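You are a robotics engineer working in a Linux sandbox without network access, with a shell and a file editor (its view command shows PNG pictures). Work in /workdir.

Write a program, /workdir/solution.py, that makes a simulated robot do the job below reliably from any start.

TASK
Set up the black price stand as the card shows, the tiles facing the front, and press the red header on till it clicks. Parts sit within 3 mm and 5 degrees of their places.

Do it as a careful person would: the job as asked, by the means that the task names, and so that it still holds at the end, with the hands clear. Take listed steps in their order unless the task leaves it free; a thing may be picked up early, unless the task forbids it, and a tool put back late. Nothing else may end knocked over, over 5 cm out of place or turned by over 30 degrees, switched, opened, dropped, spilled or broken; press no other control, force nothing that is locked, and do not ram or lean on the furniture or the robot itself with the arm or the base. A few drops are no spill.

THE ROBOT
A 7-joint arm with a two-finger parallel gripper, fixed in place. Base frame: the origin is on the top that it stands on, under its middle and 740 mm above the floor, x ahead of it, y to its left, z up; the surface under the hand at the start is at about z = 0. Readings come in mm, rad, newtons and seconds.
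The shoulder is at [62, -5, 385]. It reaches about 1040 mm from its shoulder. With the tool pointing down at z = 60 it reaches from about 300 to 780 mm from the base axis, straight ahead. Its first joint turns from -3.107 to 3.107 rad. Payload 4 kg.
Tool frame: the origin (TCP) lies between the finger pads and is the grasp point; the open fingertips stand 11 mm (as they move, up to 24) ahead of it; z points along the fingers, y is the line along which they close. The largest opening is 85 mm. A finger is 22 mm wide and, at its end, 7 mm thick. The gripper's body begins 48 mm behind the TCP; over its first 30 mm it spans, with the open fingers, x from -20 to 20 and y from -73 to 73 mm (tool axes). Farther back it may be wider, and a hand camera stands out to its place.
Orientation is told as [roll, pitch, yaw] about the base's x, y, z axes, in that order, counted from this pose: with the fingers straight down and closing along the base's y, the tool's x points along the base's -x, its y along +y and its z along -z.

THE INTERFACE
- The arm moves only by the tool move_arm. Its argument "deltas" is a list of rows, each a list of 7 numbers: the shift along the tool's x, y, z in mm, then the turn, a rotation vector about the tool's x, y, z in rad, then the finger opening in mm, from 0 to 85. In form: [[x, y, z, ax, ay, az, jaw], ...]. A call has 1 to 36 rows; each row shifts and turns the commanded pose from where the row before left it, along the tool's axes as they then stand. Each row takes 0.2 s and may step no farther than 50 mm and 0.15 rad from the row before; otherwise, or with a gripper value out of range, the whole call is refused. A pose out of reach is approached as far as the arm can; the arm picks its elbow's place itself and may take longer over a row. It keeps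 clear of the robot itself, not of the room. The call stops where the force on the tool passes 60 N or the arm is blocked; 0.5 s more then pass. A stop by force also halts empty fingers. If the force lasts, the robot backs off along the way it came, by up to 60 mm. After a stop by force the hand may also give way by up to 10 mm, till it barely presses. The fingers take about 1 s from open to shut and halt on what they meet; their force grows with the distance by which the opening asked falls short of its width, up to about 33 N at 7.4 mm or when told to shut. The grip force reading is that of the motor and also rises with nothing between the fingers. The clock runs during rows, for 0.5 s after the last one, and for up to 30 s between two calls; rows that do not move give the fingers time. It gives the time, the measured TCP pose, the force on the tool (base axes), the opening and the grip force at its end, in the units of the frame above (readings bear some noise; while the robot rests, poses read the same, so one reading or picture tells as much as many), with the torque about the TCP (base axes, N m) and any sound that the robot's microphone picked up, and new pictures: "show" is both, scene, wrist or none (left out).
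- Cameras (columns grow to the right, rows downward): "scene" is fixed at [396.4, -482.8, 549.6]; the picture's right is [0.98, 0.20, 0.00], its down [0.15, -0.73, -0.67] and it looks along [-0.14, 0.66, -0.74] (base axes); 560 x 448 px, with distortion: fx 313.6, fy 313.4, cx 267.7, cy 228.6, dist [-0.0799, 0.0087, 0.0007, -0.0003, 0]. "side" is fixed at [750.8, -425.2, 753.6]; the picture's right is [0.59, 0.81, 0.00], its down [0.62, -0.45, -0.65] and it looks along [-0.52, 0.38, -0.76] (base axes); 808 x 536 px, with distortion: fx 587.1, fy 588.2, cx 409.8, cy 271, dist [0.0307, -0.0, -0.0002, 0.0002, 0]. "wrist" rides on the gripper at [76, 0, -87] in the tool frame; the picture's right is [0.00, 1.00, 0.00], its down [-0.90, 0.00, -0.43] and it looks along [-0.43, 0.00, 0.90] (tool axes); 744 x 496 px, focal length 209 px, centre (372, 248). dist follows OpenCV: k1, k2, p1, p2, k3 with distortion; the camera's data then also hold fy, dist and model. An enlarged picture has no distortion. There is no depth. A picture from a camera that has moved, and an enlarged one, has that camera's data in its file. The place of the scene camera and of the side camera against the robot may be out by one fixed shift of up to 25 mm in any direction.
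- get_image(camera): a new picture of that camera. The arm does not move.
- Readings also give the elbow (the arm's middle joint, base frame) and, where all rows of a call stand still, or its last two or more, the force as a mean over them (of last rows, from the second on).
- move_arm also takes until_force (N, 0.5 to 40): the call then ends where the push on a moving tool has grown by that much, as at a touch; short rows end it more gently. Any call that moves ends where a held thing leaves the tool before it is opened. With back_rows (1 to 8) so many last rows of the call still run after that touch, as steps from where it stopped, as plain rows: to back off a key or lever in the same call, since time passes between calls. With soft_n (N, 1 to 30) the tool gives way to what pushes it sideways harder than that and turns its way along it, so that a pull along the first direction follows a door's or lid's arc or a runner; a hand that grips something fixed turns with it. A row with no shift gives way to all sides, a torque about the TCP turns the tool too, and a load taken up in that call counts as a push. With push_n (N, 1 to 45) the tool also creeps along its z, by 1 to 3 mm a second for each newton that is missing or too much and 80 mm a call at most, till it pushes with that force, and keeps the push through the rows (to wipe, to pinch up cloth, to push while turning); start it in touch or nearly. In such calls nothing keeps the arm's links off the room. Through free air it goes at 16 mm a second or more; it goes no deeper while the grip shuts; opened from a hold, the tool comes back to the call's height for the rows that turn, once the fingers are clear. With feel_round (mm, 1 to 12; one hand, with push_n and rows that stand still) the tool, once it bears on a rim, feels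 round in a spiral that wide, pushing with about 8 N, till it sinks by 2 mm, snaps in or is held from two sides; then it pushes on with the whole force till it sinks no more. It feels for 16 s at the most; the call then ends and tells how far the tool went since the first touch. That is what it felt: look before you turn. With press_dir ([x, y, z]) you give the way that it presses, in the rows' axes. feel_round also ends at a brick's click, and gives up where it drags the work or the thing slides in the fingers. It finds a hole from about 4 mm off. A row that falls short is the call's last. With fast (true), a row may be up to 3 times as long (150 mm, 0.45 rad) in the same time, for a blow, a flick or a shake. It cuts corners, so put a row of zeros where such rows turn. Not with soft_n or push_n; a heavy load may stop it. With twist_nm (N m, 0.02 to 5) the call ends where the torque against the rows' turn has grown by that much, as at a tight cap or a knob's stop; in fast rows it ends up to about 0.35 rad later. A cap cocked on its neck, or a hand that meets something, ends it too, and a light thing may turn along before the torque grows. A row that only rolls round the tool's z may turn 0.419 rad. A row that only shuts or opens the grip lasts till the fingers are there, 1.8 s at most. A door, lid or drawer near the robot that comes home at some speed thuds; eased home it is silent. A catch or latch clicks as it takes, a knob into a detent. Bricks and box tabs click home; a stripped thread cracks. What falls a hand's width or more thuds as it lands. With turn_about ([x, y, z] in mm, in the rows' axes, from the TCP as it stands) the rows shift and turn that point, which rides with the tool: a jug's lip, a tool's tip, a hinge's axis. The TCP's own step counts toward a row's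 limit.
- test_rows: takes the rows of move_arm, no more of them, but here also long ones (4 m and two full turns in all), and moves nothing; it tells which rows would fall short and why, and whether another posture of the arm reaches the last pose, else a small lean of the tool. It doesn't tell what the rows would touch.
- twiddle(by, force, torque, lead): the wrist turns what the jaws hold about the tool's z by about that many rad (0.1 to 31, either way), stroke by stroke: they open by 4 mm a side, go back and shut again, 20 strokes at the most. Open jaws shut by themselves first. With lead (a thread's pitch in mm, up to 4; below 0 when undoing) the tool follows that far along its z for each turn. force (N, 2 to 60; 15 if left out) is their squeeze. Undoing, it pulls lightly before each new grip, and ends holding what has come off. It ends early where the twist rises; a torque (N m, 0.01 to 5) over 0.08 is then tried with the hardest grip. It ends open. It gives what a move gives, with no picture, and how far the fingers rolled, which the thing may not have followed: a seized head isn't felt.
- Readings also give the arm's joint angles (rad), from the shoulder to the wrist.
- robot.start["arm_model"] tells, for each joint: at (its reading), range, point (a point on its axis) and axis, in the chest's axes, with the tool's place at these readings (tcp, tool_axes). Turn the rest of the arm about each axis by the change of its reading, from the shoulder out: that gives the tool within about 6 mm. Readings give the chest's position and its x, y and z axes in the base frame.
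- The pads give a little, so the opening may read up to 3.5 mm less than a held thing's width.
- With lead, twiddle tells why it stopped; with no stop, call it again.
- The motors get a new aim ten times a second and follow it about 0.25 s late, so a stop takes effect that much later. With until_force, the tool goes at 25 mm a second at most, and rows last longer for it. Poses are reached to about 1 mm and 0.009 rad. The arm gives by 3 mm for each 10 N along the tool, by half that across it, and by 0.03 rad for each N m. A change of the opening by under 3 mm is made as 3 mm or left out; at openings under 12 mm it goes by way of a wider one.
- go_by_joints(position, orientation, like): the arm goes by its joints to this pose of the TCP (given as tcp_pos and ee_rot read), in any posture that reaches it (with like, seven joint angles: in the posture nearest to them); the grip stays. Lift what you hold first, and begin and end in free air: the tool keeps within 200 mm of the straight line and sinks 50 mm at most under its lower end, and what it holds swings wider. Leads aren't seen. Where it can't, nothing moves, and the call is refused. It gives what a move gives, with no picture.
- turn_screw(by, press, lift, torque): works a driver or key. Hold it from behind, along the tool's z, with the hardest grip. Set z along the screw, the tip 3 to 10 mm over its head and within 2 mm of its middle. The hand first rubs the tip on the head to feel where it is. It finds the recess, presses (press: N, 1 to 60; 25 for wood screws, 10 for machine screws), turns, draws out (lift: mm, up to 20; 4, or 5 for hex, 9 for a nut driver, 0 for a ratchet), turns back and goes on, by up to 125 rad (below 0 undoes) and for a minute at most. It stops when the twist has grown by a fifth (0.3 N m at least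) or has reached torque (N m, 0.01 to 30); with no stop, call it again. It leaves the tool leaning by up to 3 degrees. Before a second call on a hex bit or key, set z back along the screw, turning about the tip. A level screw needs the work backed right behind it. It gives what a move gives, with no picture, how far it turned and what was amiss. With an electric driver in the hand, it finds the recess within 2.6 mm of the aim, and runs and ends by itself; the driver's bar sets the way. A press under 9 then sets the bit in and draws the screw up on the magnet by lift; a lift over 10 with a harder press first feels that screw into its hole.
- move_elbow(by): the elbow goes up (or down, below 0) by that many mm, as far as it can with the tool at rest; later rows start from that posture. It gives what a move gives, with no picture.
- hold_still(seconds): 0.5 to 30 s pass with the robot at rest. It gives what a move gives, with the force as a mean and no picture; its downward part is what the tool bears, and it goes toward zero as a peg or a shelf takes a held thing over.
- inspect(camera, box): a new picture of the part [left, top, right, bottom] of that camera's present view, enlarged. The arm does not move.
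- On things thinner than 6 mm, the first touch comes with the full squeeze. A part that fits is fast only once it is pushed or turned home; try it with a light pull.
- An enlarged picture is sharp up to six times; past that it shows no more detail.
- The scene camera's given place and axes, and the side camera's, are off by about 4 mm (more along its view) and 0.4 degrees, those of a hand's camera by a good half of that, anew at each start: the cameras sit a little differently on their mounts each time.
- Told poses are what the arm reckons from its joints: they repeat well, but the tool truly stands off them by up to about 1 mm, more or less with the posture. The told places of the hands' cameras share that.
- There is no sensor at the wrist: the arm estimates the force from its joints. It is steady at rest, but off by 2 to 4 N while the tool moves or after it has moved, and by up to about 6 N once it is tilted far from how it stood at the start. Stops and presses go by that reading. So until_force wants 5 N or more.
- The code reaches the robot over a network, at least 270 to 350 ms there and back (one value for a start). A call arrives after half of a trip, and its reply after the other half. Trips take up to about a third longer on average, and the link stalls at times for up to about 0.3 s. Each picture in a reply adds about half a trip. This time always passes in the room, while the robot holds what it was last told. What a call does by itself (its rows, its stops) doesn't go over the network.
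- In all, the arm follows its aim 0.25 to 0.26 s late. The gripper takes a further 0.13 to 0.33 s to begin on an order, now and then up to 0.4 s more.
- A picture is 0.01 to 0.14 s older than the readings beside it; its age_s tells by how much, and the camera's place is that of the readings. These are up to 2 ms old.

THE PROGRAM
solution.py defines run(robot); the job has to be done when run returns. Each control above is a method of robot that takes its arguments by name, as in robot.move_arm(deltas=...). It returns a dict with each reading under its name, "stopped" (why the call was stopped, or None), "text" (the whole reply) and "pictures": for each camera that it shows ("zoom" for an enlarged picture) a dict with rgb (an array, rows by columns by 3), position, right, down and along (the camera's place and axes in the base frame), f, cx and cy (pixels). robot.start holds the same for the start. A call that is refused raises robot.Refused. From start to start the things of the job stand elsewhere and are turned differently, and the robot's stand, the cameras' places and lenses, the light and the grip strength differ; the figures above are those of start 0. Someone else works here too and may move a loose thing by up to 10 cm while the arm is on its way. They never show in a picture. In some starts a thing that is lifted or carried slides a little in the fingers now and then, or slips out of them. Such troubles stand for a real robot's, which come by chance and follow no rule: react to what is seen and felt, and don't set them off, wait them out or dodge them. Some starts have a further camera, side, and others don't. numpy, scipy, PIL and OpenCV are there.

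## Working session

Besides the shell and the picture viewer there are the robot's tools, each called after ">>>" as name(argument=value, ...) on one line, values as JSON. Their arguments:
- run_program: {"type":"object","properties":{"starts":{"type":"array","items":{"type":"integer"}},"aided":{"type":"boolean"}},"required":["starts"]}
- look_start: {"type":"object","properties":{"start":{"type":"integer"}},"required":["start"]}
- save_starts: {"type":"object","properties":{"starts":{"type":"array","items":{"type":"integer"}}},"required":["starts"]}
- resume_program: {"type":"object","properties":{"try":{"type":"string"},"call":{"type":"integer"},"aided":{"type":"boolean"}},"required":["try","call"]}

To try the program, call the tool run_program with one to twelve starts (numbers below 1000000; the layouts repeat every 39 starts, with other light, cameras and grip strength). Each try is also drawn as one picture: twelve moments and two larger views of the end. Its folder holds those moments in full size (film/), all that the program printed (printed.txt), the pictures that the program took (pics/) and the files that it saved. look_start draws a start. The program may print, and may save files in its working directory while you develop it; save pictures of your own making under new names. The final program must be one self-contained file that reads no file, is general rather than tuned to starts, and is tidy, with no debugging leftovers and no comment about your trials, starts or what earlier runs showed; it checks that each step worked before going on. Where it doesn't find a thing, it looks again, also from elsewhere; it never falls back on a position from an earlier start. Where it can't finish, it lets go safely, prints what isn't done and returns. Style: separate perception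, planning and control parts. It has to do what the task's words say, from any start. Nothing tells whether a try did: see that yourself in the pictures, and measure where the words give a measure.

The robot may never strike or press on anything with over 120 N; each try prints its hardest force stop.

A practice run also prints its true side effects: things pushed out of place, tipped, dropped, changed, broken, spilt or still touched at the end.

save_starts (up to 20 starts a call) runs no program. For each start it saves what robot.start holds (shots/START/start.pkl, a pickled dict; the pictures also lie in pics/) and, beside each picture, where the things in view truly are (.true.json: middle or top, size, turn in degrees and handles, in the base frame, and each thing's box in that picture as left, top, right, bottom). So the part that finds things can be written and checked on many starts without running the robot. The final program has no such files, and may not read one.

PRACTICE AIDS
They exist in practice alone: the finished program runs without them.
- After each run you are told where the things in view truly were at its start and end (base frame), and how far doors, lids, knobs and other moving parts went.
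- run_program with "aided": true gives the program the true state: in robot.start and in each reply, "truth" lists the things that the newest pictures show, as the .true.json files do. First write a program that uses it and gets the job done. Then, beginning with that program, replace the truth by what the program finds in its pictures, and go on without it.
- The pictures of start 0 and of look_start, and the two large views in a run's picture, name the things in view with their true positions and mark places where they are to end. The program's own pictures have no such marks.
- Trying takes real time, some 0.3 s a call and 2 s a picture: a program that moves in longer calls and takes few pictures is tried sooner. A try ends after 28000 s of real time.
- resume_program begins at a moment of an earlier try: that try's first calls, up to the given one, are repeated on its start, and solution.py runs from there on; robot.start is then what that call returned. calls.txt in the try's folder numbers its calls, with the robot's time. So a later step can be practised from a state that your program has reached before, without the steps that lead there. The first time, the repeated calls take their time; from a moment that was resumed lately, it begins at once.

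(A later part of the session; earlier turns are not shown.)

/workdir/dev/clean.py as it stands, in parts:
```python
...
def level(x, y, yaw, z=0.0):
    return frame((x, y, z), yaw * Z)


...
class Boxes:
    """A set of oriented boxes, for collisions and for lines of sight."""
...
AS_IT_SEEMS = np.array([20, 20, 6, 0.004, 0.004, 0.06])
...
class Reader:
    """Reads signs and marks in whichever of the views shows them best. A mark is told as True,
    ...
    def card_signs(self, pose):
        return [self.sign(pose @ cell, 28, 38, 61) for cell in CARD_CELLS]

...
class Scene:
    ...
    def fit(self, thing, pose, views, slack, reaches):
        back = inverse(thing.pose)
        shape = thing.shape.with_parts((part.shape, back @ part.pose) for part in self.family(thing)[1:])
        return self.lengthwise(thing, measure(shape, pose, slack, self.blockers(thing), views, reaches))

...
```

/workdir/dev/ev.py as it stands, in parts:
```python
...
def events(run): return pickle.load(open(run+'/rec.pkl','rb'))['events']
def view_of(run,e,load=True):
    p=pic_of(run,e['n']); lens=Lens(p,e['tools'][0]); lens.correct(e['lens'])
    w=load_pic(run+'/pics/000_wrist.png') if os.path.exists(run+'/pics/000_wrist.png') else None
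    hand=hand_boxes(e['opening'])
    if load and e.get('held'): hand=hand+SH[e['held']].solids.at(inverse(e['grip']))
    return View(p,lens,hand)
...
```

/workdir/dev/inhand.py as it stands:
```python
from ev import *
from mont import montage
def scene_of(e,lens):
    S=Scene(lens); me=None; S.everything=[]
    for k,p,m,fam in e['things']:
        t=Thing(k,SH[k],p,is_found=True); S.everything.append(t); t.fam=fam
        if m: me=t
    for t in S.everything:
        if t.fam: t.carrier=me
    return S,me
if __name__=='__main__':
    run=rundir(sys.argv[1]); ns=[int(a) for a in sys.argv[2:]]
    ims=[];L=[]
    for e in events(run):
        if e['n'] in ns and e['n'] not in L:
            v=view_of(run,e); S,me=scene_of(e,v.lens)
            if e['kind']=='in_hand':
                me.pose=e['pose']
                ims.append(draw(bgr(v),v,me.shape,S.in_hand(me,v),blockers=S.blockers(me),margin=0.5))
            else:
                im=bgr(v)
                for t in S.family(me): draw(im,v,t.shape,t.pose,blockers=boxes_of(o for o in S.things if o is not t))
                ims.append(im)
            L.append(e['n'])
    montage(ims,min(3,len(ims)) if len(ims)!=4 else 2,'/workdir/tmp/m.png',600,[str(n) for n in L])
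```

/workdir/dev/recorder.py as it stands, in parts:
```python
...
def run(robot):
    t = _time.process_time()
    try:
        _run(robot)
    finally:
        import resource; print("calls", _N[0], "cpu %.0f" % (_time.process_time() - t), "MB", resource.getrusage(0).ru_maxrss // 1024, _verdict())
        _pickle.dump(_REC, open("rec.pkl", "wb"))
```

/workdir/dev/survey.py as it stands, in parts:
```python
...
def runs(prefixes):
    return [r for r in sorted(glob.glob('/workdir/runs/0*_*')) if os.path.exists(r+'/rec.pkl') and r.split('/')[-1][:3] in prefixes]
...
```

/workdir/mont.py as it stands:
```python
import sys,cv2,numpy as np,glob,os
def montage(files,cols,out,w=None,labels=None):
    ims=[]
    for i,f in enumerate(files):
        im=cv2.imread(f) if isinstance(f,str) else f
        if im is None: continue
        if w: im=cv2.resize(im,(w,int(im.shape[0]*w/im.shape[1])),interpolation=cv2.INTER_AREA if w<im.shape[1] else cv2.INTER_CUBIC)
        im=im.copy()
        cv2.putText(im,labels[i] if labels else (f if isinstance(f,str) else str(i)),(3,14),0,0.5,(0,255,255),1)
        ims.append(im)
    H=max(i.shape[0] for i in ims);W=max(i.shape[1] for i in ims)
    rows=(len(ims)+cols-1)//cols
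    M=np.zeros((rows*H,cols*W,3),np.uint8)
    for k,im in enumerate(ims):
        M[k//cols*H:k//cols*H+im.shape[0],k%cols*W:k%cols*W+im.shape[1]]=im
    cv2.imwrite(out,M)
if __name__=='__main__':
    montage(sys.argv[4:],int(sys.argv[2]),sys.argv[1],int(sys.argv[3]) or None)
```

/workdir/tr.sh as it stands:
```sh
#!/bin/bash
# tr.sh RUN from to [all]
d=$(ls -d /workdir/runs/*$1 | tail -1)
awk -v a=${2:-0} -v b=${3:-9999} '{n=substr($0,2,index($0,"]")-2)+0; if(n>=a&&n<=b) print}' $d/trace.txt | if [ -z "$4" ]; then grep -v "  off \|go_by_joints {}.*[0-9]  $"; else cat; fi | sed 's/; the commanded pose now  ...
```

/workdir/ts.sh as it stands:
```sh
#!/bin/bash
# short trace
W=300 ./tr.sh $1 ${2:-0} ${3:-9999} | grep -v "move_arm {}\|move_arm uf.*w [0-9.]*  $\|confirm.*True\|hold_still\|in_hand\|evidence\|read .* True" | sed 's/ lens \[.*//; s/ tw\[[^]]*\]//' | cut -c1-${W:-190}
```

```bash
cd /workdir && n=$(grep "RECOVER the header did not" runs/026_start126/trace.txt | head -1 | sed 's/^\[ *\([0-9]*\)\].*/\1/');  W=190 ./tr.sh 026_start126 $((n-40)) $((n+45)) | grep -v "evidence\|read tile"
```

```text
[143] in_hand header moved [1.42 0.24 0.1 ] 0.1 wide: m1.00/21 tw[-1.71 -0.07  4.25 -0.   -1.04 -0.  ] err[-0.0 -0.3 0.0 y-85.7 tilt90]
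[144]     move_arm uf15.0} [537.6   7.1 153.2] F [ 1.8  1.8 -0.8] w 36.0  
[145]     move_arm uf15.0} [537.6   7.4 150.9] F [ 1.1 -0.3 -0.1] w 36.0  
[146]     move_arm uf10.0} [538.    7.5 131.3] F [-0.1 -0.5  1. ] w 36.0 STOP stopped in row 19: touch 
[147]     move_arm {} [537.9   7.6 131.2] F [ 0.4 -0.1 -0.1] w 52.5  
[148]     move_arm uf10.0} [500.3 -29.7 184.2] F [ 0.3  0.  -1.6] w 52.5  
[149] confirm header True (550.8 20.9 113.4 y4.6 t90.0) m1.00/39 tw[ 0.81  0.94 -0.56 -0.    0.06 -0.3 ] err[-0.1 1.2 -0.6 y49.6 tilt90]
[149] move header (550.8 20.9 113.4 y4.6 t90.0) -> (542.6 -156.0 91.5 y-58.0 t0.1) cost 8.1 w22 lean 60/30 grip [10.62  0.   18.39]
[150]     move_arm {} [500.5 -29.5 184. ] F [ 0.3  0.1 -1.6] w 38.5  
[155] confirm header True (551.0 18.7 113.7 y-109.6 t90.0) m1.00/38 tw[ 0.19 -2.23 -0.31  0.05 -0.02  0.5 ] err[1.6 -0.2 -0.3 y-64.6 tilt90]
[156]     move_arm uf10.0} [519.8  49.4 139.1] F [ 0.   1.5 -0.5] w 38.5  
[157] confirm header True (552.5 17.2 113.9 y-131.3 t90.0) m1.00/30 tw[ 1.56 -1.49 -0.1   0.02 -0.02 -0.36] err[3.8 -0.2 -0.1 y-86.3 tilt90]
[158]     move_arm uf10.0} [539.7  29.7 125. ] F [-0.6  1.1 -0.8] w 38.5  
[159]     move_arm {} [539.5  29.9 125.1] F [-0.6  1.2 -0.5] w 22.0  
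[160]     move_arm uf15.0} [539.   30.6 230.1] F [ 1.8  1.5 -1.3] w 22.0  
[161] in_hand header moved [-3.64  0.37  0.01] 0.1 wide: m1.00/20 tw[-0.63  0.04  0.22 -0.12 -0.3   0.  ] err[-0.5 -2.8 -3.8 y23.8 tilt90]
[161]   put header (551.8 17.7 218.9 y-45.2 t89.9) -> (542.6 -156.0 91.5 y122.0 t0.1) cost 2.2 w22 lean 60/30 grip [15.34 -0.22 17.64]
[164] in_hand header moved [ 0.07  0.1  -0.55] 0.0 wide: m1.00/20 tw[-2.62  0.02 -4.16  0.   -1.22  0.13] err[4.0 -0.3 -3.6 y0.1 tilt0]
[165] confirm stand True (542.9 -155.7 -0.2 y121.9 t0.0) m1.00/19 tw[ 0.44  0.43 -0.16  0.01  0.01 -0.1 ] err[0.3 -0.1 -0.2 y-0.1 tilt0]
[166]     move_arm uf15.0} [ 535.1 -141.8  131.7] F [-0.3  0.4 -1.9] w 22.0  
[167] confirm stand True (542.3 -155.3 -0.2 y122.0 t0.0) m1.00/20 tw[-0.55  0.37 -0.18  0.01  0.01  0.09] err[0.9 0.2 -0.2 y-0.0 tilt0]
[168]     move_arm uf15.0} [ 533.8 -141.9  129.5] F [-0.5  0.7 -2.2] w 22.0  
[169]     move_arm uf10.0} [ 534.3 -141.7  116.6] F [ 0.2  0.  -2.2] w 22.0 STOP stopped in row 14: touch 
[170]     move_arm {} [ 534.2 -141.7  116.6] F [-0.3  0.6 -1. ] w 38.5  
[171]     move_arm uf10.0} [ 514.  -109.9  180.9] F [ 0.6  1.6 -1.4] w 38.5  
[172] confirm stand True (542.8 -155.6 0.5 y121.9 t0.0) m0.97/68 tw[ 0.48 -0.29  0.46  0.02  0.03 -0.04] err[0.4 -0.1 0.5 y-0.1 tilt0]
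[172] confirm header True (544.1 -157.6 92.5 y121.9 t0.0) m1.00/38 tw[ 1.27 -1.95  0.01 -0.   -0.   -0.04] err[7.8 0.0 -9.5 y-0.1 tilt0]
[173]     move_arm {} [ 514.2 -110.   180.9] F [ 0.7  1.7 -1.4] w 0.0  
[175] confirm stand True (542.7 -155.9 0.2 y122.0 t0.0) m0.95/56 tw[-0.17 -0.31  0.23 -0.02 -0.02  0.08] err[0.3 0.2 0.2 y0.0 tilt0]
[175] confirm header True (541.2 -153.4 92.2 y122.0 t0.0) m0.90/20 tw[-1.44  2.49  0.   -0.   -0.   -0.03] err[2.6 -0.2 -9.8 y-0.0 tilt0]
[176]     move_arm uf10.0} [ 542.8 -155.5  146.3] F [ 1.1  1.1 -1.3] w 0.0  
[177]     move_arm uf30} [ 544.  -155.3  144. ] F [2.5 0.7 0.7] w 0.0 STOP stopped in row 14: touch 
[178]     move_arm {} [ 542.4 -155.6  143.7] F [2.  1.3 3.3] w 0.0  
[179]     move_arm uf40} [ 545.5 -154.   143.9] F [0.9 1.5 1.6] w 0.0 STOP stopped in row 15: touch 
[180]     move_arm {} [ 543.8 -154.9  143.9] F [1.3 2.9 3.4] w 0.0  
[181]     move_arm {} [ 542.7 -155.7  171.3] F [ 0.6  0.5 -1.5] w 0.0  
[181] RECOVER the header did not click
[182]     move_arm {} [ 542.5 -155.8  171. ] F [ 0.7  0.5 -1.6] w 30.1  
[183]     move_arm uf20} [ 542.3 -155.9  179.4] F [ 0.7  0.1 -1.1] w 30.1  
[184]     move_arm uf20} [ 542.2 -155.9  179.4] F [ 0.7  0.1 -1.1] w 30.1  
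[185] GONE stand m0.47/151 tw[-0.07  0.23 -0.13  0.01 -0.03  0.07]
[191] tumbled header (540.5 -151.0 102.0 y-58.2 t179.1)err[0.2 0.4 0.0 y-0.2 tilt0] (547.3 -148.2 99.7 y-58.2 t40.7)err[1.5 7.7 -2.3 y-0.2 tilt0] (533.9 -155.4 110.3 y-58.2 t92.5)err[0.5 -7.
[196] settle header True (540.2 -150.8 101.9 y-58.2 t180.0) m1.00/134 tw[-0.34  0.16 -0.12 -0.49  0.72 -0.02] err[-0.1 0.2 -0.1 y-0.2 tilt0] lens [-0.95  0.73 -0.08] [ 0.1  -0.02  0.06]
[196] read header True (540.2 -150.8 101.9 y-58.2 t0.0)
[202] candidates stand (542.8 -156.2 0.0 y122.0 t0.0)
[206] settle stand True (543.0 -156.0 0.1 y122.0 t0.0) m0.93/366 tw[ 0.13  0.18  0.09 -0.    0.   -0.08] err[0.0 0.0 0.1 y-0.0 tilt0] lens [-0.7   0.67 -0.32] [ 0.09 -0.09  0.13]
[206] read stand True (543.0 -156.0 0.1 y122.0 t0.0)
[206] move header (540.2 -150.8 101.9 y-58.2 t0.0) -> (543.0 -156.0 92.1 y-58.0 t0.0) cost 0.7 w22 lean 0/0 grip [-0.    0.   16.24]
[207]     move_arm {} [ 483.4 -185.5  190.1] F [ 0.6  1.4 -0.7] w 38.1  
[209] confirm header True (540.1 -151.1 102.3 y-58.3 t0.1) m1.00/42 tw[-0.09 -0.27  0.43  0.03  0.02 -0.08] err[0.1 0.0 0.3 y-0.3 tilt0]
[210]     move_arm uf10.0} [ 540.2 -151.   148.4] F [ 0.4 -0.4 -0.2] w 38.1  
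[211] confirm header True (540.2 -151.5 102.2 y-58.3 t0.1) m1.00/32 tw[ 0.17 -0.42 -0.17  0.    0.   -0.03] err[0.6 -0.1 0.2 y-0.3 tilt0]
[212]     move_arm uf10.0} [ 540.4 -151.1  118.2] F [ 1.2  0.6 -0.9] w 38.1  
[213]     move_arm {} [ 540.6 -151.   117.9] F [1.6 0.3 0.2] w 22.0  
[214]     move_arm uf15.0} [ 540.  -151.6  152.8] F [ 0.5  0.1 -2.4] w 22.0  
[215] in_hand header moved [-0.   -0.04 -0.05] 0.0 wide: m1.00/20 tw[ 0.01  0.08 -0.97  0.01 -0.8  -0.07] err[0.7 -0.4 0.0 y-0.3 tilt0]
[215]   put header (540.1 -151.8 137.1 y-58.3 t0.1) -> (543.0 -156.0 92.1 y-58.0 t0.0) cost 0.5 w22 lean 1/1 grip [-0.82  0.37 15.9 ]
[217] in_hand header moved [-0.   -0.06  0.56] 0.1 wide: m1.00/19 tw[ 0.    0.02 -0.47  0.   -0.26 -0.03] err[0.8 -1.2 0.5 y-0.3 tilt0]
[218] confirm stand True (542.7 -156.1 0.1 y121.9 t0.0) m1.00/26 tw[-0.25 -0.16  0.14 -0.   -0.   -0.04] err[0.0 0.3 0.1 y-0.1 tilt0]
[219]     move_arm uf15.0} [ 541.9 -154.4  130. ] F [ 1.4 -0.5 -1.5] w 22.0  
[220] confirm stand True (542.8 -156.1 -0.0 y121.9 t0.0) m1.00/26 tw[ 0.03  0.02 -0.01  0.    0.    0.03] err[0.0 0.3 -0.0 y-0.1 tilt0]
[221]     move_arm uf15.0} [ 542.3 -154.5  127.8] F [ 1.3  0.6 -1.2] w 22.0  
[222]     move_arm uf10.0} [ 543.1 -155.6  108.9] F [ 0.6 -4.7  1.2] w 22.0 STOP stopped in row 18: touch 
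[223]     move_arm {} [ 542.9 -154.7  108.9] F [ 1.2 -0.9 -1.8] w 38.5  
[224]     move_arm uf10.0} [ 542.5 -154.6  184.5] F [ 1.5  0.  -1.3] w 38.5  
[225] confirm stand True (543.2 -156.2 0.1 y121.9 t0.0) m0.98/81 tw[ 0.41 -0.11  0.05 -0.01  0.01 -0.03] err[-0.3 -0.0 0.1 y-0.1 tilt0]
[225] confirm header True (543.1 -156.1 92.1 y-58.1 t0.0) m0.95/42 tw[-0.04  0.09  0.    0.01  0.    0.02] err[0.2 0.1 -0.9 y-0.1 tilt0]
[226]     move_arm {} [ 542.2 -154.5  184.1] F [ 0.1  0.3 -1.5] w 0.0  
```

```bash
cd /workdir && ./ts.sh 026_start119 0 22 | head; ./ts.sh 026_start131 25 200 | grep -v "settle\|tumbled\|uf20" | cut -c1-150 | head -60
```

```text
[  7] candidates card (393.1 -490.0 -0.0 y176.8 t0.0) (349.7 -486.8 -0.0 y177.9 t0.0)
[  9] settle card True (412.5 -491.2 -1.7 y178.2 t0.4) m0.72/124 err[-17.4 -2.5 -134.7 y0.2 tilt0]
[  9] read card False (412.5 -491.2 -1.7 y178.2 t0.4)
[ 11] settle card True (412.3 -491.1 -2.1 y178.2 t0.6) m0.72/246 err[-17.2 -2.5 -135.1 y0.2 tilt0]
[ 11] read card False (412.3 -491.1 -2.1 y178.2 t0.6)
[ 13] settle card True (412.2 -490.9 -2.1 y178.2 t0.7) m0.73/366 err[-17.2 -2.7 -135.1 y0.2 tilt0]
[ 13] read card False (412.2 -490.9 -2.1 y178.2 t0.7)
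[ 15] settle card True (338.6 -488.9 -1.8 y178.2 t0.4) m0.73/125 err[56.5 -2.1 -134.8 y0.2 tilt0]
[ 15] read card False (338.6 -488.9 -1.8 y178.2 t0.4)
[ 17] settle card True (338.8 -488.9 -2.1 y178.2 t0.6) m0.71/249 err[56.3 -2.1 -135.1 y0.2 tilt0]
[ 25] likeness [[0.98, -0.12, -0.15], [1.0, 1.0, 0.5], [0.98, 0.61, 0.61], [0.99, 0.98, 0.5]]
[ 25] move tile (405.4 40.1 39.0 y-124.7 t0.0) -> (490.0 211.6 43.1 y-158.0 t0.0) cost 0.5 w14 lean 0/0 grip [-0.    0.   21.48]
[ 33]     move_arm uf15.0} [405.6  40.  150. ] F [-0.9 -0.6 -0.6] w 0.0 STOP stopped in row 5: the held thing left the tool; the commanded pose is now
[ 33] RECOVER the tile slipped out of the fingers
[ 45] move tile (404.4 40.6 38.8 y-123.5 t0.7) -> (490.0 211.6 43.1 y-158.0 t0.0) cost 0.5 w14 lean 1/0 grip [-0.    0.   21.48]
[ 54]   put tile (404.9 41.3 135.2 y-125.5 t0.3) -> (490.0 211.6 43.1 y-158.0 t0.0) cost 0.2 w14 lean 0/0 grip [ 0.12 -0.15 32.05]
[ 55]     go_by_joints {} [488.6 206.9 166.8] F [-0.6  0.3  0.3] w 0.0 STOP the held thing left the tool; the commanded pose is now the measured one 
[ 58]     move_arm uf15.0} [490.1 212.6 112.1] F [0.1 0.3 1.9] w 0.0 STOP stopped in row 4: touch 
[ 58] RECOVER the tile slipped out of the fingers
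[ 72] move tile (560.8 118.4 6.7 y-135.1 t90.8) -> (280.0 140.0 30.0 y0.0 t0.0) cost 21.4 w40 lean 31/60 grip [ 0.   21.34 27.32]
[ 81]   put tile (559.9 118.6 112.3 y-134.8 t90.0) -> (280.0 140.0 30.0 y0.0 t0.0) cost 13.8 w40 lean 30/60 grip [-0.14 20.29 27.72]
[ 82]     go_by_joints {} [306.1 238.3 202.6] F [-3.3 -0.1 -0.6] w 13.2 STOP the held thing left the tool; the commanded pose is now the measured one 
[ 82] RECOVER the tile slipped out of the fingers
[ 94] move tile (316.7 251.6 6.8 y-6.0 t90.2) -> (490.1 211.4 43.0 y-158.0 t0.0) cost 17.2 w40 lean 30/60 grip [  0.   -21.34  27.32]
[102]     move_arm uf15.0} [319.1 280.1 106.9] F [-2.2 -0.8 -0.1] w 29.1 STOP stopped in row 5: the held thing left the tool; the commanded pose is no
[102] RECOVER the tile slipped out of the fingers
[116] move tile (313.9 229.1 7.0 y-6.0 t90.9) -> (490.1 211.4 43.0 y-158.0 t0.0) cost 17.6 w40 lean 31/60 grip [  0.   -21.34  27.32]
[125]   put tile (313.7 230.2 112.2 y-6.4 t89.9) -> (490.1 211.4 43.0 y-158.0 t0.0) cost 9.2 w40 lean 30/60 grip [ -0.34 -20.94  27.15]
[134]     move_arm uf10.0} [482.2 231.5  72.4] F [-2.7 -0.3  0.3] w 39.9 STOP stopped in row 16: touch 
[137] move tile (430.2 -64.5 39.3 y-124.8 t0.1) -> (447.6 194.1 43.0 y-158.0 t0.1) cost 0.5 w14 lean 0/0 grip [-0.    0.   21.48]
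[147]   put tile (430.6 -64.1 135.6 y-124.6 t0.3) -> (447.6 194.1 43.0 y-158.0 t0.1) cost 0.3 w14 lean 0/0 grip [ 0.17 -0.21 20.72]
[155]     move_arm uf10.0} [447.8 194.4  68.8] F [0.1 0.3 0.1] w 14.1 STOP stopped in row 17: touch 
[158] move tile (730.3 275.5 39.1 y-159.6 t0.1) -> (575.7 246.1 43.0 y-158.0 t0.0) cost 1.4 w14 lean 15/15 grip [ 6.85  0.   25.58]
[167]   put tile (732.8 275.5 135.0 y-159.6 t0.3) -> (575.7 246.1 43.0 y-158.0 t0.0) cost 0.9 w14 lean 15/15 grip [ 7.29 -0.16 24.28]
[175]     move_arm uf10.0} [569.5 243.8  78.7] F [0.9 1.2 2. ] w 14.1 STOP stopped in row 15: touch 
[178] move tile (771.5 375.3 39.3 y-159.7 t0.0) -> (532.8 228.7 43.0 y-157.9 t0.0) cost 3.5 w14 lean 15/15 grip [ 0.56  0.   20.75]
[187]   put tile (772.0 376.2 135.4 y-159.7 t0.2) -> (532.8 228.7 43.0 y-157.9 t0.0) cost 0.7 w14 lean 12/12 grip [-0.86 -0.21 25.6 ]
[195]     move_arm uf10.0} [534.1 229.7  70.6] F [1.  0.6 1.2] w 14.1 STOP stopped in row 17: touch 
[200] move header (628.9 129.6 18.1 y46.6 t0.0) -> (510.8 219.9 91.6 y22.0 t0.1) cost 0.7 w22 lean 0/0 grip [-0.    0.   16.24]
```

```bash
cd /workdir/dev && cat > t_card.py <<'E'
from survey import *
def one(run):
    out=[]
    for e in events(run):
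        if e['shape']=='card' and e['kind']=='settle' and len(e['ns'])==1 and e['truth']:
            t=[t for t in e['truth'] if 'card' in t['name']]
            if not t or np.linalg.norm(e['pose'][:2,3]-t[0]['centre'][:2])>30: continue
            v=view_of(run,e); S,me=scene_of(e,v.lens)
            rng=np.random.default_rng(e['n'])
            for k in range(4):
                pose=e['pose']@level(*(rng.normal(0,1,3)*[5,5,0.01]*(k>0)))
                row=[]
                for slack,reaches in VAR:
                    f=S.fit(me,pose,[v],slack,reaches)
                    ex=(f.pose[:2,3]-t[0]['centre'][:2])@f.pose[:2,0]
                    row.append((ex,f.match,all(Reader([v],Boxes()).card_signs(f.pose))))
                out.append((run[-12:],e['n'],k,np.array(row)))
    return out
VAR=[(AS_IT_SEEMS,(25,15,10,5,3,1.5)),(AS_IT_SEEMS,(15,10,5,3,1.5)),(AS_IT_SEEMS,(18,18,10,5,3,1.5)),(AS_IT_SEEMS,(10,10,5,3,1.5))]
if __name__=='__main__':
    cv2.setNumThreads(1)
    with Pool(2) as p: O=sum(p.map(one,runs(sys.argv[1].split(','))),[])
    A=np.array([o[3] for o in O]); print(A.shape,'read',A[:,:,2].mean(0),'match',np.percentile(A[:,:,1],[2,10,50],axis=0))
    best=A[np.arange(len(A)),A[:,:,1].argmax(1)]; print('best of all',best[:,2].mean())
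    for o in O:
        if not o[3][:,2].all(): print(o[0],o[1],o[2],o[3][:,0],o[3][:,1],o[3][:,2])
E
OMP_NUM_THREADS=1 python3 t_card.py 022,023,025,026; OMP_NUM_THREADS=1 python3 inhand.py 026_start119 9 11
```

```text
(168, 4, 3) read [0.98 0.9  0.99 0.82] match [[0.76 0.42 0.74 0.37]
 [0.82 0.74 0.82 0.43]
 [0.88 0.88 0.88 0.87]]
best of all 1.0
/022_start13 9 3 [ -2.19  -2.18  -2.19 -12.15] [0.86 0.86 0.88 0.75] [1. 1. 1. 0.]
/022_start17 9 0 [ -0.19  -0.19  -0.21 -15.98] [0.87 0.88 0.87 0.45] [1. 1. 1. 0.]
/022_start17 9 1 [-0.15 17.11 -0.18  0.27] [0.89 0.43 0.87 0.42] [1. 0. 1. 0.]
/022_start17 9 2 [-0.2  -0.29 -0.14  5.26] [0.89 0.87 0.89 0.44] [1. 1. 1. 0.]
/022_start17 124 1 [ -1.39  -1.4   -1.36 -11.66] [0.82 0.82 0.81 0.75] [1. 1. 1. 0.]
/022_start17 124 3 [-11.57  -1.33  -1.38  -1.34] [0.75 0.83 0.82 0.82] [0. 1. 1. 1.]
/022_start19 9 1 [ 1.53 12.39  1.6   1.5 ] [0.81 0.72 0.82 0.83] [1. 0. 1. 1.]
/022_start19 9 3 [ 1.59  1.54  1.48 -8.93] [0.81 0.79 0.81 0.69] [1. 1. 1. 0.]
/022_start21 9 3 [ -1.94 -11.61  -1.99  -1.2 ] [0.89 0.45 0.9  0.38] [1. 0. 1. 1.]
/022_start24 9 3 [ -0.92 -11.15 -10.87 -11.67] [0.81 0.44 0.71 0.43] [1. 0. 0. 0.]
/022_start25 9 3 [ 1.88  1.89  1.92 -8.11] [0.88 0.87 0.88 0.75] [1. 1. 1. 0.]
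/023_start26 9 0 [-0.85 10.15 -0.93 10.2 ] [0.85 0.46 0.88 0.43] [1. 0. 1. 0.]
/023_start26 9 1 [-0.94 10.05 -0.9  10.3 ] [0.83 0.71 0.87 0.46] [1. 0. 1. 0.]
/023_start26 9 2 [-0.98 10.25 19.57 10.46] [0.85 0.44 0.71 0.45] [1. 0. 0. 0.]
/023_start26 9 3 [-10.06  -0.12  -0.94  -0.11] [0.7  0.34 0.88 0.45] [0. 1. 1. 0.]
/023_start30 9 3 [ 0.96  0.9   0.87 -9.15] [0.9  0.87 0.9  0.46] [1. 1. 1. 0.]
/023_start31 9 3 [ 0.57 -9.15  0.56 -9.38] [0.85 0.5  0.85 0.45] [1. 0. 1. 0.]
/023_start33 9 1 [ 0.34 11.6   0.35  0.65] [0.9  0.42 0.89 0.4 ] [1. 0. 1. 0.]
/023_start35 9 0 [2.48 2.44 2.4  2.46] [0.85 0.84 0.84 0.45] [1. 1. 1. 0.]
/023_start35 9 1 [2.41 2.51 2.42 2.43] [0.85 0.41 0.85 0.41] [1. 0. 1. 0.]
/023_start36 9 3 [ -2.53 -13.62  -2.56 -12.66] [0.92 0.74 0.93 0.45] [1. 0. 1. 0.]
/025_start33 9 1 [ 0.52 11.82  0.51  0.49] [0.88 0.41 0.87 0.33] [1. 0. 1. 0.]
/025_start38 9 3 [ -3.68  -3.7   -3.68 -13.29] [0.89 0.86 0.9  0.44] [1. 1. 1. 0.]
026_start119 9 0 [-17.43   2.63   2.61   2.62] [0.72 0.86 0.85 0.87] [0. 1. 1. 1.]
026_start119 9 3 [ 2.62  2.59  2.6  -7.91] [0.87 0.86 0.85 0.47] [1. 1. 1. 0.]
026_start119 29 1 [ 2.19 -8.46  2.14  2.05] [0.83 0.76 0.85 0.82] [1. 0. 1. 1.]
026_start121 9 3 [ 3.5  -6.02  3.49 -6.86] [0.89 0.74 0.92 0.45] [1. 0. 1. 0.]
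026_start122 9 1 [-1.67 -1.7  -1.72  9.02] [0.93 0.93 0.92 0.77] [1. 1. 1. 0.]
026_start128 9 1 [-4.39 -4.42 -4.48  5.54] [0.78 0.79 0.78 0.67] [1. 1. 1. 0.]
026_start128 9 2 [-4.43 -4.34 -4.41  6.57] [0.79 0.78 0.78 0.68] [1. 1. 1. 0.]
026_start128 9 3 [ -4.36 -13.84  -4.42 -11.11] [0.78 0.46 0.78 0.4 ] [1. 1. 1. 0.]
026_start130 9 3 [ -0.64 -20.73  -0.54 -11.11] [0.85 0.74 0.85 0.47] [1. 0. 1. 0.]
026_start131 9 1 [1.14 1.56 1.15 1.42] [0.9  0.41 0.88 0.37] [1. 0. 1. 0.]
026_start131 9 2 [1.13 1.14 1.14 1.78] [0.9  0.89 0.9  0.4 ] [1. 1. 1. 0.]
026_start131 9 3 [ 1.08  1.12  1.04 -9.3 ] [0.88 0.9  0.88 0.76] [1. 1. 1. 0.]
026_start132 9 3 [ 0.47  0.5   0.48 -9.5 ] [0.86 0.87 0.88 0.43] [1. 1. 1. 0.]
```

View /workdir/tmp/m.png

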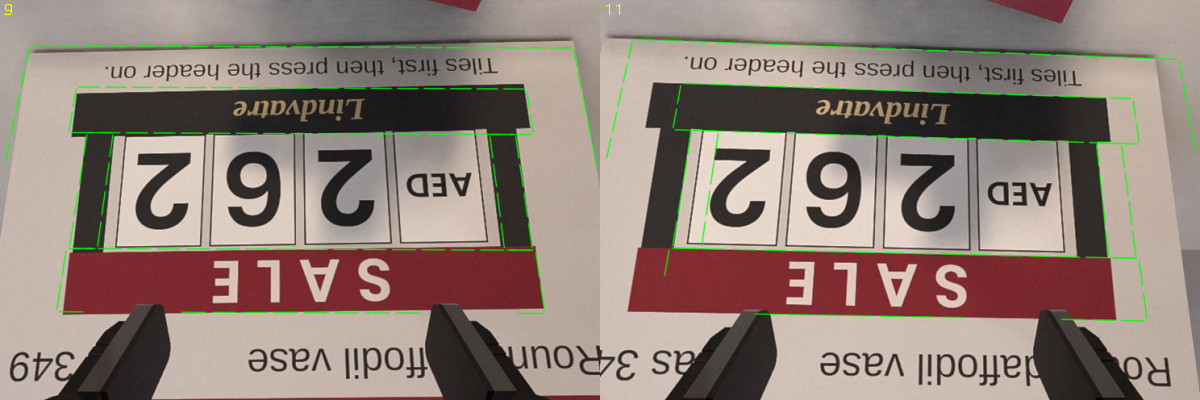

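```bash
cd /workdir && ls && cat build.sh && wc -l src/* && cat src/1_geometry.py
```

```text
__pycache__
build.sh
dev
mont.py
old
pics
runs
shots
solution.py
src
start0
tmp
tr.sh
ts.sh
#!/bin/bash
cd /workdir
cat src/[0-9]_*.py > solution.py
cp solution.py dev/clean.py
if [ -n "$1" ]; then cat dev/recorder.py >> solution.py; fi
if [ -n "$2" ]; then cat $2 >> solution.py; fi
python3 -m py_compile solution.py && wc -l dev/clean.py | cut -d' ' -f1
  293 src/1_geometry.py
  692 src/2_perception.py
  384 src/3_planning.py
   70 src/4_control.py
  368 src/5_job.py
 1807 total
"""Set up the price stand as the card shows and press the red header on.

The program has five parts: geometry (frames, boxes, the things' shapes), perception (finding,
measuring and reading things in pictures), planning (postures, routes, viewpoints, grasps),
control (the arm's calls) and the job itself. Lengths are in mm, angles in rad, and a pose is a
4 x 4 matrix in the robot's base frame.
"""
import itertools
from contextlib import suppress
from dataclasses import dataclass, field

import cv2
import numpy as np
from scipy.spatial.transform import Rotation

# ======================================================================================
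# Geometry
# ======================================================================================

X, Y, Z = np.eye(3)
inverse = np.linalg.inv
POINTING_DOWN = np.diag([-1.0, 1.0, -1.0, 1.0])
SIGNS = np.array(list(itertools.product((-1.0, 1.0), repeat=3)))


class Trouble(Exception):
    """A step that did not work."""


class Refusal(Trouble):
    """A call that the robot did not take."""


def frame(origin=(0, 0, 0), turn=(0, 0, 0)):
    pose = np.eye(4)
    pose[:3, :3] = Rotation.from_rotvec(turn).as_matrix()
    pose[:3, 3] = origin
    return pose


def frame_of_axes(origin, x, y, z):
    pose = np.eye(4)
    pose[:3] = np.column_stack([x, y, z, origin])
    return pose


def level(x, y, yaw, z=0.0):
    return frame((x, y, z), yaw * Z)


def raised(pose, height):
    return frame(height * Z) @ pose


def carry(pose, points):
    return points @ pose[:3, :3].T + pose[:3, 3]


def unit(vectors):
    return vectors / np.maximum(np.linalg.norm(vectors, axis=-1, keepdims=True), 1e-9)


def apart(a, b):
    """The distance and the angle between two poses."""
    turn = Rotation.from_matrix(a[:3, :3].T @ b[:3, :3])
    return np.linalg.norm(a[:3, 3] - b[:3, 3]), turn.magnitude()


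def ramp(value, zero, one):
    return np.clip((value - zero) / (one - zero), 0.0, 1.0)


HALF_TURN = frame(turn=np.pi * Z)


class Boxes:
    """A set of oriented boxes, for collisions and for lines of sight."""

    def __init__(self, frames=(), halves=()):
        self.frames = np.reshape(frames, (-1, 4, 4))
        self.halves = np.reshape(halves, (-1, 3))

    @classmethod
    def spanning(cls, *spans):
        """Boxes along the axes, each given as (x0, x1, y0, y1, z0, z1)."""
        spans = np.reshape(spans, (-1, 3, 2)).astype(float)
        return cls([frame(span.mean(1)) for span in spans], np.ptp(spans, axis=2) / 2)

    @classmethod
    def bar(cls, start, end, across, half_across, half_thick):
        """A bar from start to end whose width lies along the direction `across`."""
        start, end = np.asarray(start, float), np.asarray(end, float)
        z = unit(end - start)
        x = unit(across - z * (across @ z))
        pose = frame_of_axes((start + end) / 2, x, np.cross(z, x), z)
        return cls([pose], [half_across, half_thick, np.linalg.norm(end - start) / 2 + half_thick])

    def __add__(self, other):
        return Boxes(np.concatenate([self.frames, other.frames]),
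                     np.concatenate([self.halves, other.halves]))

    def at(self, pose):
        return Boxes(pose @ self.frames, self.halves)

    def grown(self, by):
        return Boxes(self.frames, self.halves + by)

    def corners(self):
        return np.concatenate([carry(f, SIGNS * h) for f, h in zip(self.frames, self.halves)])

    def contain(self, points):
        inside = np.zeros(points.shape[:-1], bool)
        for back, half in zip(inverse(self.frames), self.halves):
            inside |= (np.abs(carry(back, points)) < half).all(-1)
        return inside

    def hide(self, points, eyes):
        """Whether a box lies between each point and its eye."""
        hidden = np.zeros(np.broadcast_shapes(points.shape, np.shape(eyes))[:-1], bool)
        for back, half in zip(inverse(self.frames), self.halves):
            start = carry(back, points)
            way = carry(back, eyes) - start
            way = np.where(np.abs(way) < 1e-6, 1e-6, way)
            one, two = (-half - start) / way, (half - start) / way
            enter, leave = np.minimum(one, two).max(-1), np.maximum(one, two).min(-1)
            hidden |= np.maximum(enter, 0) < np.minimum(leave, 1)
        return hidden

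    def clearance(self, frames, halves, most=40.0):
        """For each row of `frames` (rows, boxes, 4, 4), a lower bound of its gap to these boxes."""
        rows, count = frames.shape[:2]
        gaps = np.full(rows, most)
        frames, halves = frames.reshape(-1, 4, 4), np.tile(halves, (rows, 1))
        radii = np.linalg.norm(halves, axis=1)
        for back, half in zip(inverse(self.frames), self.halves):
            centres = carry(back, frames[:, :3, 3])
            near = np.flatnonzero((np.abs(centres) - half).max(1) - radii < most)
            axes = (back[:3, :3] @ frames[near, :3, :3]).transpose(0, 2, 1)
            own = np.broadcast_to(np.eye(3), axes.shape)
            crossed = np.cross(axes[:, :, None], own[:, None]).reshape(-1, 9, 3)
            ways = unit(np.concatenate([own, axes, crossed], axis=1))
            spread = np.abs(ways @ axes.transpose(0, 2, 1)) @ halves[near, :, None]
            gap = np.abs(ways @ centres[near, :, None]) - spread
            gap = gap[..., 0] - np.abs(ways) @ half
            gap[np.linalg.norm(ways, axis=2) < 0.5] = -np.inf
            np.minimum.at(gaps, near // count, gap.max(1))
        return gaps


def box_edges(boxes):
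    """Each edge as (start, end, normal of one face, normal of the other)."""
    edges = []
    for pose, half in zip(boxes.frames, boxes.halves):
        axes = pose[:3, :3].T
        for k, i, j in itertools.product(range(3), (-1, 1), (-1, 1)):
            a, b = (k + 1) % 3, (k + 2) % 3
            middle = pose[:3, 3] + i * half[a] * axes[a] + j * half[b] * axes[b]
            reach = half[k] * axes[k]
            edges.append((middle - reach, middle + reach, i * axes[a], j * axes[b]))
    return edges


def drawn_edges(plane, x0, x1, y0, y1):
    """The sides of a rectangle in the x-y plane of the pose `plane`."""
    ring = carry(plane, np.array([(x0, y0, 0), (x1, y0, 0), (x1, y1, 0), (x0, y1, 0)], float))
    return [(ring[i - 1], ring[i], plane[:3, 2], plane[:3, 2]) for i in range(4)]


@dataclass(eq=False)
class Shape:
    """A thing's solid boxes, and its edges as short pieces of five points, each with the normals
    of its two faces and the width of its bevel."""
    solids: Boxes
    pieces: np.ndarray
    faces: np.ndarray
    bevels: np.ndarray

    @classmethod
    def of(cls, solids, edges=None, piece=12.0, bevel=0.0):
        pieces, faces = [], []
        for start, end, one, two in box_edges(solids) if edges is None else edges:
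            length = np.linalg.norm(end - start)
            count = max(2, round(length / piece))
            steps = np.linspace(1.5, length - 1.5, 5 * count)[:, None]
            pieces += list((start + steps * unit(end - start)).reshape(count, 5, 3))
            faces += [(one, two)] * count
        return cls(solids, np.array(pieces), np.array(faces), np.full(len(pieces), bevel))

    def with_parts(self, parts):
        """This shape and others, given as (shape, pose), as one."""
        parts = [(self, np.eye(4)), *parts]
        return Shape(sum((shape.solids.at(pose) for shape, pose in parts), Boxes()),
                     np.concatenate([carry(pose, shape.pieces) for shape, pose in parts]),
                     np.concatenate([shape.faces @ pose[:3, :3].T for shape, pose in parts]),
                     np.concatenate([shape.bevels for shape, _ in parts]))


# Every thing has its length along x and shows its front towards -y. Tiles and the header have
# their origin in their middle; the stand, the holders and the card have it under their middle.

TILE = Shape.of(Boxes.spanning((-20, 20, -7, 7, -30, 30)), piece=8.0, bevel=0.8)
TILE_FACE = frame((0, -7, 4), np.pi / 2 * X)
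TILE_TOP = frame(30 * Z)

HEADER = Shape.of(Boxes.spanning((-114, 114, -11, 11, -18, 18)), bevel=1.0)
HEADER_UNDERSIDE = frame(-18 * Z, np.pi * X)

STAND_TOP, POST_X, PEG_TOP = 28.0, 104.0, 84.0
SLOTS = [frame((x, 0, 43)) for x in (-69, -23, 23, 69)]
HEADER_SEAT = frame(92 * Z)
STAND_FRONT = frame((0, -37.5, 14), np.pi / 2 * X)
STAND_BODY = Boxes.spanning((-120, 120, -37.5, 37.5, 0, STAND_TOP),
                            (-112, -96, -10, 10, STAND_TOP, 74), (96, 112, -10, 10, STAND_TOP, 74))
STAND_PEGS = Boxes.spanning((-108, -100, -4, 4, 74, PEG_TOP), (100, 108, -4, 4, 74, PEG_TOP))
STAND = Shape.of(STAND_BODY + STAND_PEGS, box_edges(STAND_BODY) + [
    edge for slot in SLOTS
    for edge in drawn_edges(frame((slot[0, 3], 0, STAND_TOP)), -21.8, 21.8, -8.8, 8.8)[1::2]])

HOLDER_TOP = 18.0
HOLDER = Shape.of(Boxes.spanning((-70, 70, -62.5, 62.5, 0, HOLDER_TOP)))
POCKETS = [frame((x, y, 39)) for x in (-36, 36) for y in (-40, 40)]

CARD_FACE = frame(-92 * Y, np.radians(62) * X)
CARD_SHEET, CARD_TITLE = (-213, 213, 0, 305), (-213, 213, 262, 305)
CARD_BANNER, CARD_PLINTH = (-159.5, 159.5, 163, 205.5), (-171, 171, 37, 75.5)
CARD_POSTS = [(-157.5, -138.5, 75.5, 163), (138.5, 157.5, 75.5, 163)]
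CARD_CELLS = [CARD_FACE @ frame((x, 117.6, 0)) for x in (-99.7, -33.2, 33.2, 99.7)]
CARD = Shape.of(Boxes.spanning(CARD_SHEET + (-4, 0)).at(CARD_FACE)
                + Boxes.spanning((-170, 170, 0, 97, 0, 170), (-213, 213, -80, 97, 0, 5)),
                [edge for area in (CARD_SHEET, CARD_TITLE, CARD_BANNER, CARD_PLINTH, *CARD_POSTS)
                 for edge in drawn_edges(CARD_FACE, *area)], piece=20.0)

TABLE = Boxes.spanning((-2000, 2000, -2000, 2000, -100, 0))
ROBOT_BASE = Boxes.spanning((-95, 118, -130, 215, 64, 100), (-95, 100, -75, 150, 0, 64),
                            (14, 106, -50, 50, 100, 430), (-92, -28, 138, 202, 100, 1200))
SHOULDER, MAST = np.array([60.0, 0.0, 385.0]), np.array([-60.0, 170.0])


def fingertip(opening):
    """How far the fingertips stand ahead of the TCP; the fingers swing on links of 57 mm."""
    return np.sqrt(57.4 ** 2 - (opening / 2 - 5.5) ** 2) - 32.9


def pad_boxes(opening):
    """The end of one finger, in the tool's frame."""
    gap, tip = opening / 2, fingertip(opening)
    return Boxes.spanning((-11, 11, gap, gap + 7, tip - 38, tip), (-8, 8, gap + 7, gap + 14, tip - 45, tip - 3))


def hand_boxes(opening):
    """The hand in the tool's frame: fingers, their links, palm, wrist and camera."""
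    gap, tip = opening / 2, fingertip(opening)
    crank = (0, 57 + opening / 17, -64 - opening / 4)
    finger = (pad_boxes(opening) + Boxes.spanning((-15, 15, gap + 1, gap + 24, tip - 54, tip - 38))
              + Boxes.bar((0, gap + 25.7, tip - 51), crank, X, 14, 7)
              + Boxes.bar((0, gap + 7.7, tip - 44.5), (0, 13.2, -77.5), X, 19.5, 6))
    return finger + finger.at(HALF_TURN) + Boxes.spanning(
        (-20, 20, -22, 22, -66, -48), (-20, 20, -62, 62, -95, -64), (-38, 38, -38, 38, -140, -88),
        (-57, -37, -15, 15, -122, -86), (-45, 45, -45, 45, -350, -140), (40, 90, -52, 52, -175, -135))


HAND_CAMERA = Boxes.spanning((38, 102, -15, 15, -128, -84))


@dataclass(eq=False)
class Thing:
    name: str
    shape: Shape
    pose: np.ndarray
    carrier: "Thing" = None
    glyphs: list = field(default_factory=list)
    is_found: bool = False
    is_read: bool = False

    @property
    def boxes(self):
        return self.shape.solids.at(self.pose)

    @property
    def place(self):
        return self.pose[:3, 3]

    def lose(self):
        """Its place no longer counts as known."""
        self.carrier, self.is_found = None, False


def boxes_of(things):
    return sum((thing.boxes for thing in things), Boxes())


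def lowest(shape, pose):
    return shape.solids.at(pose).corners()[:, 2].min()
```

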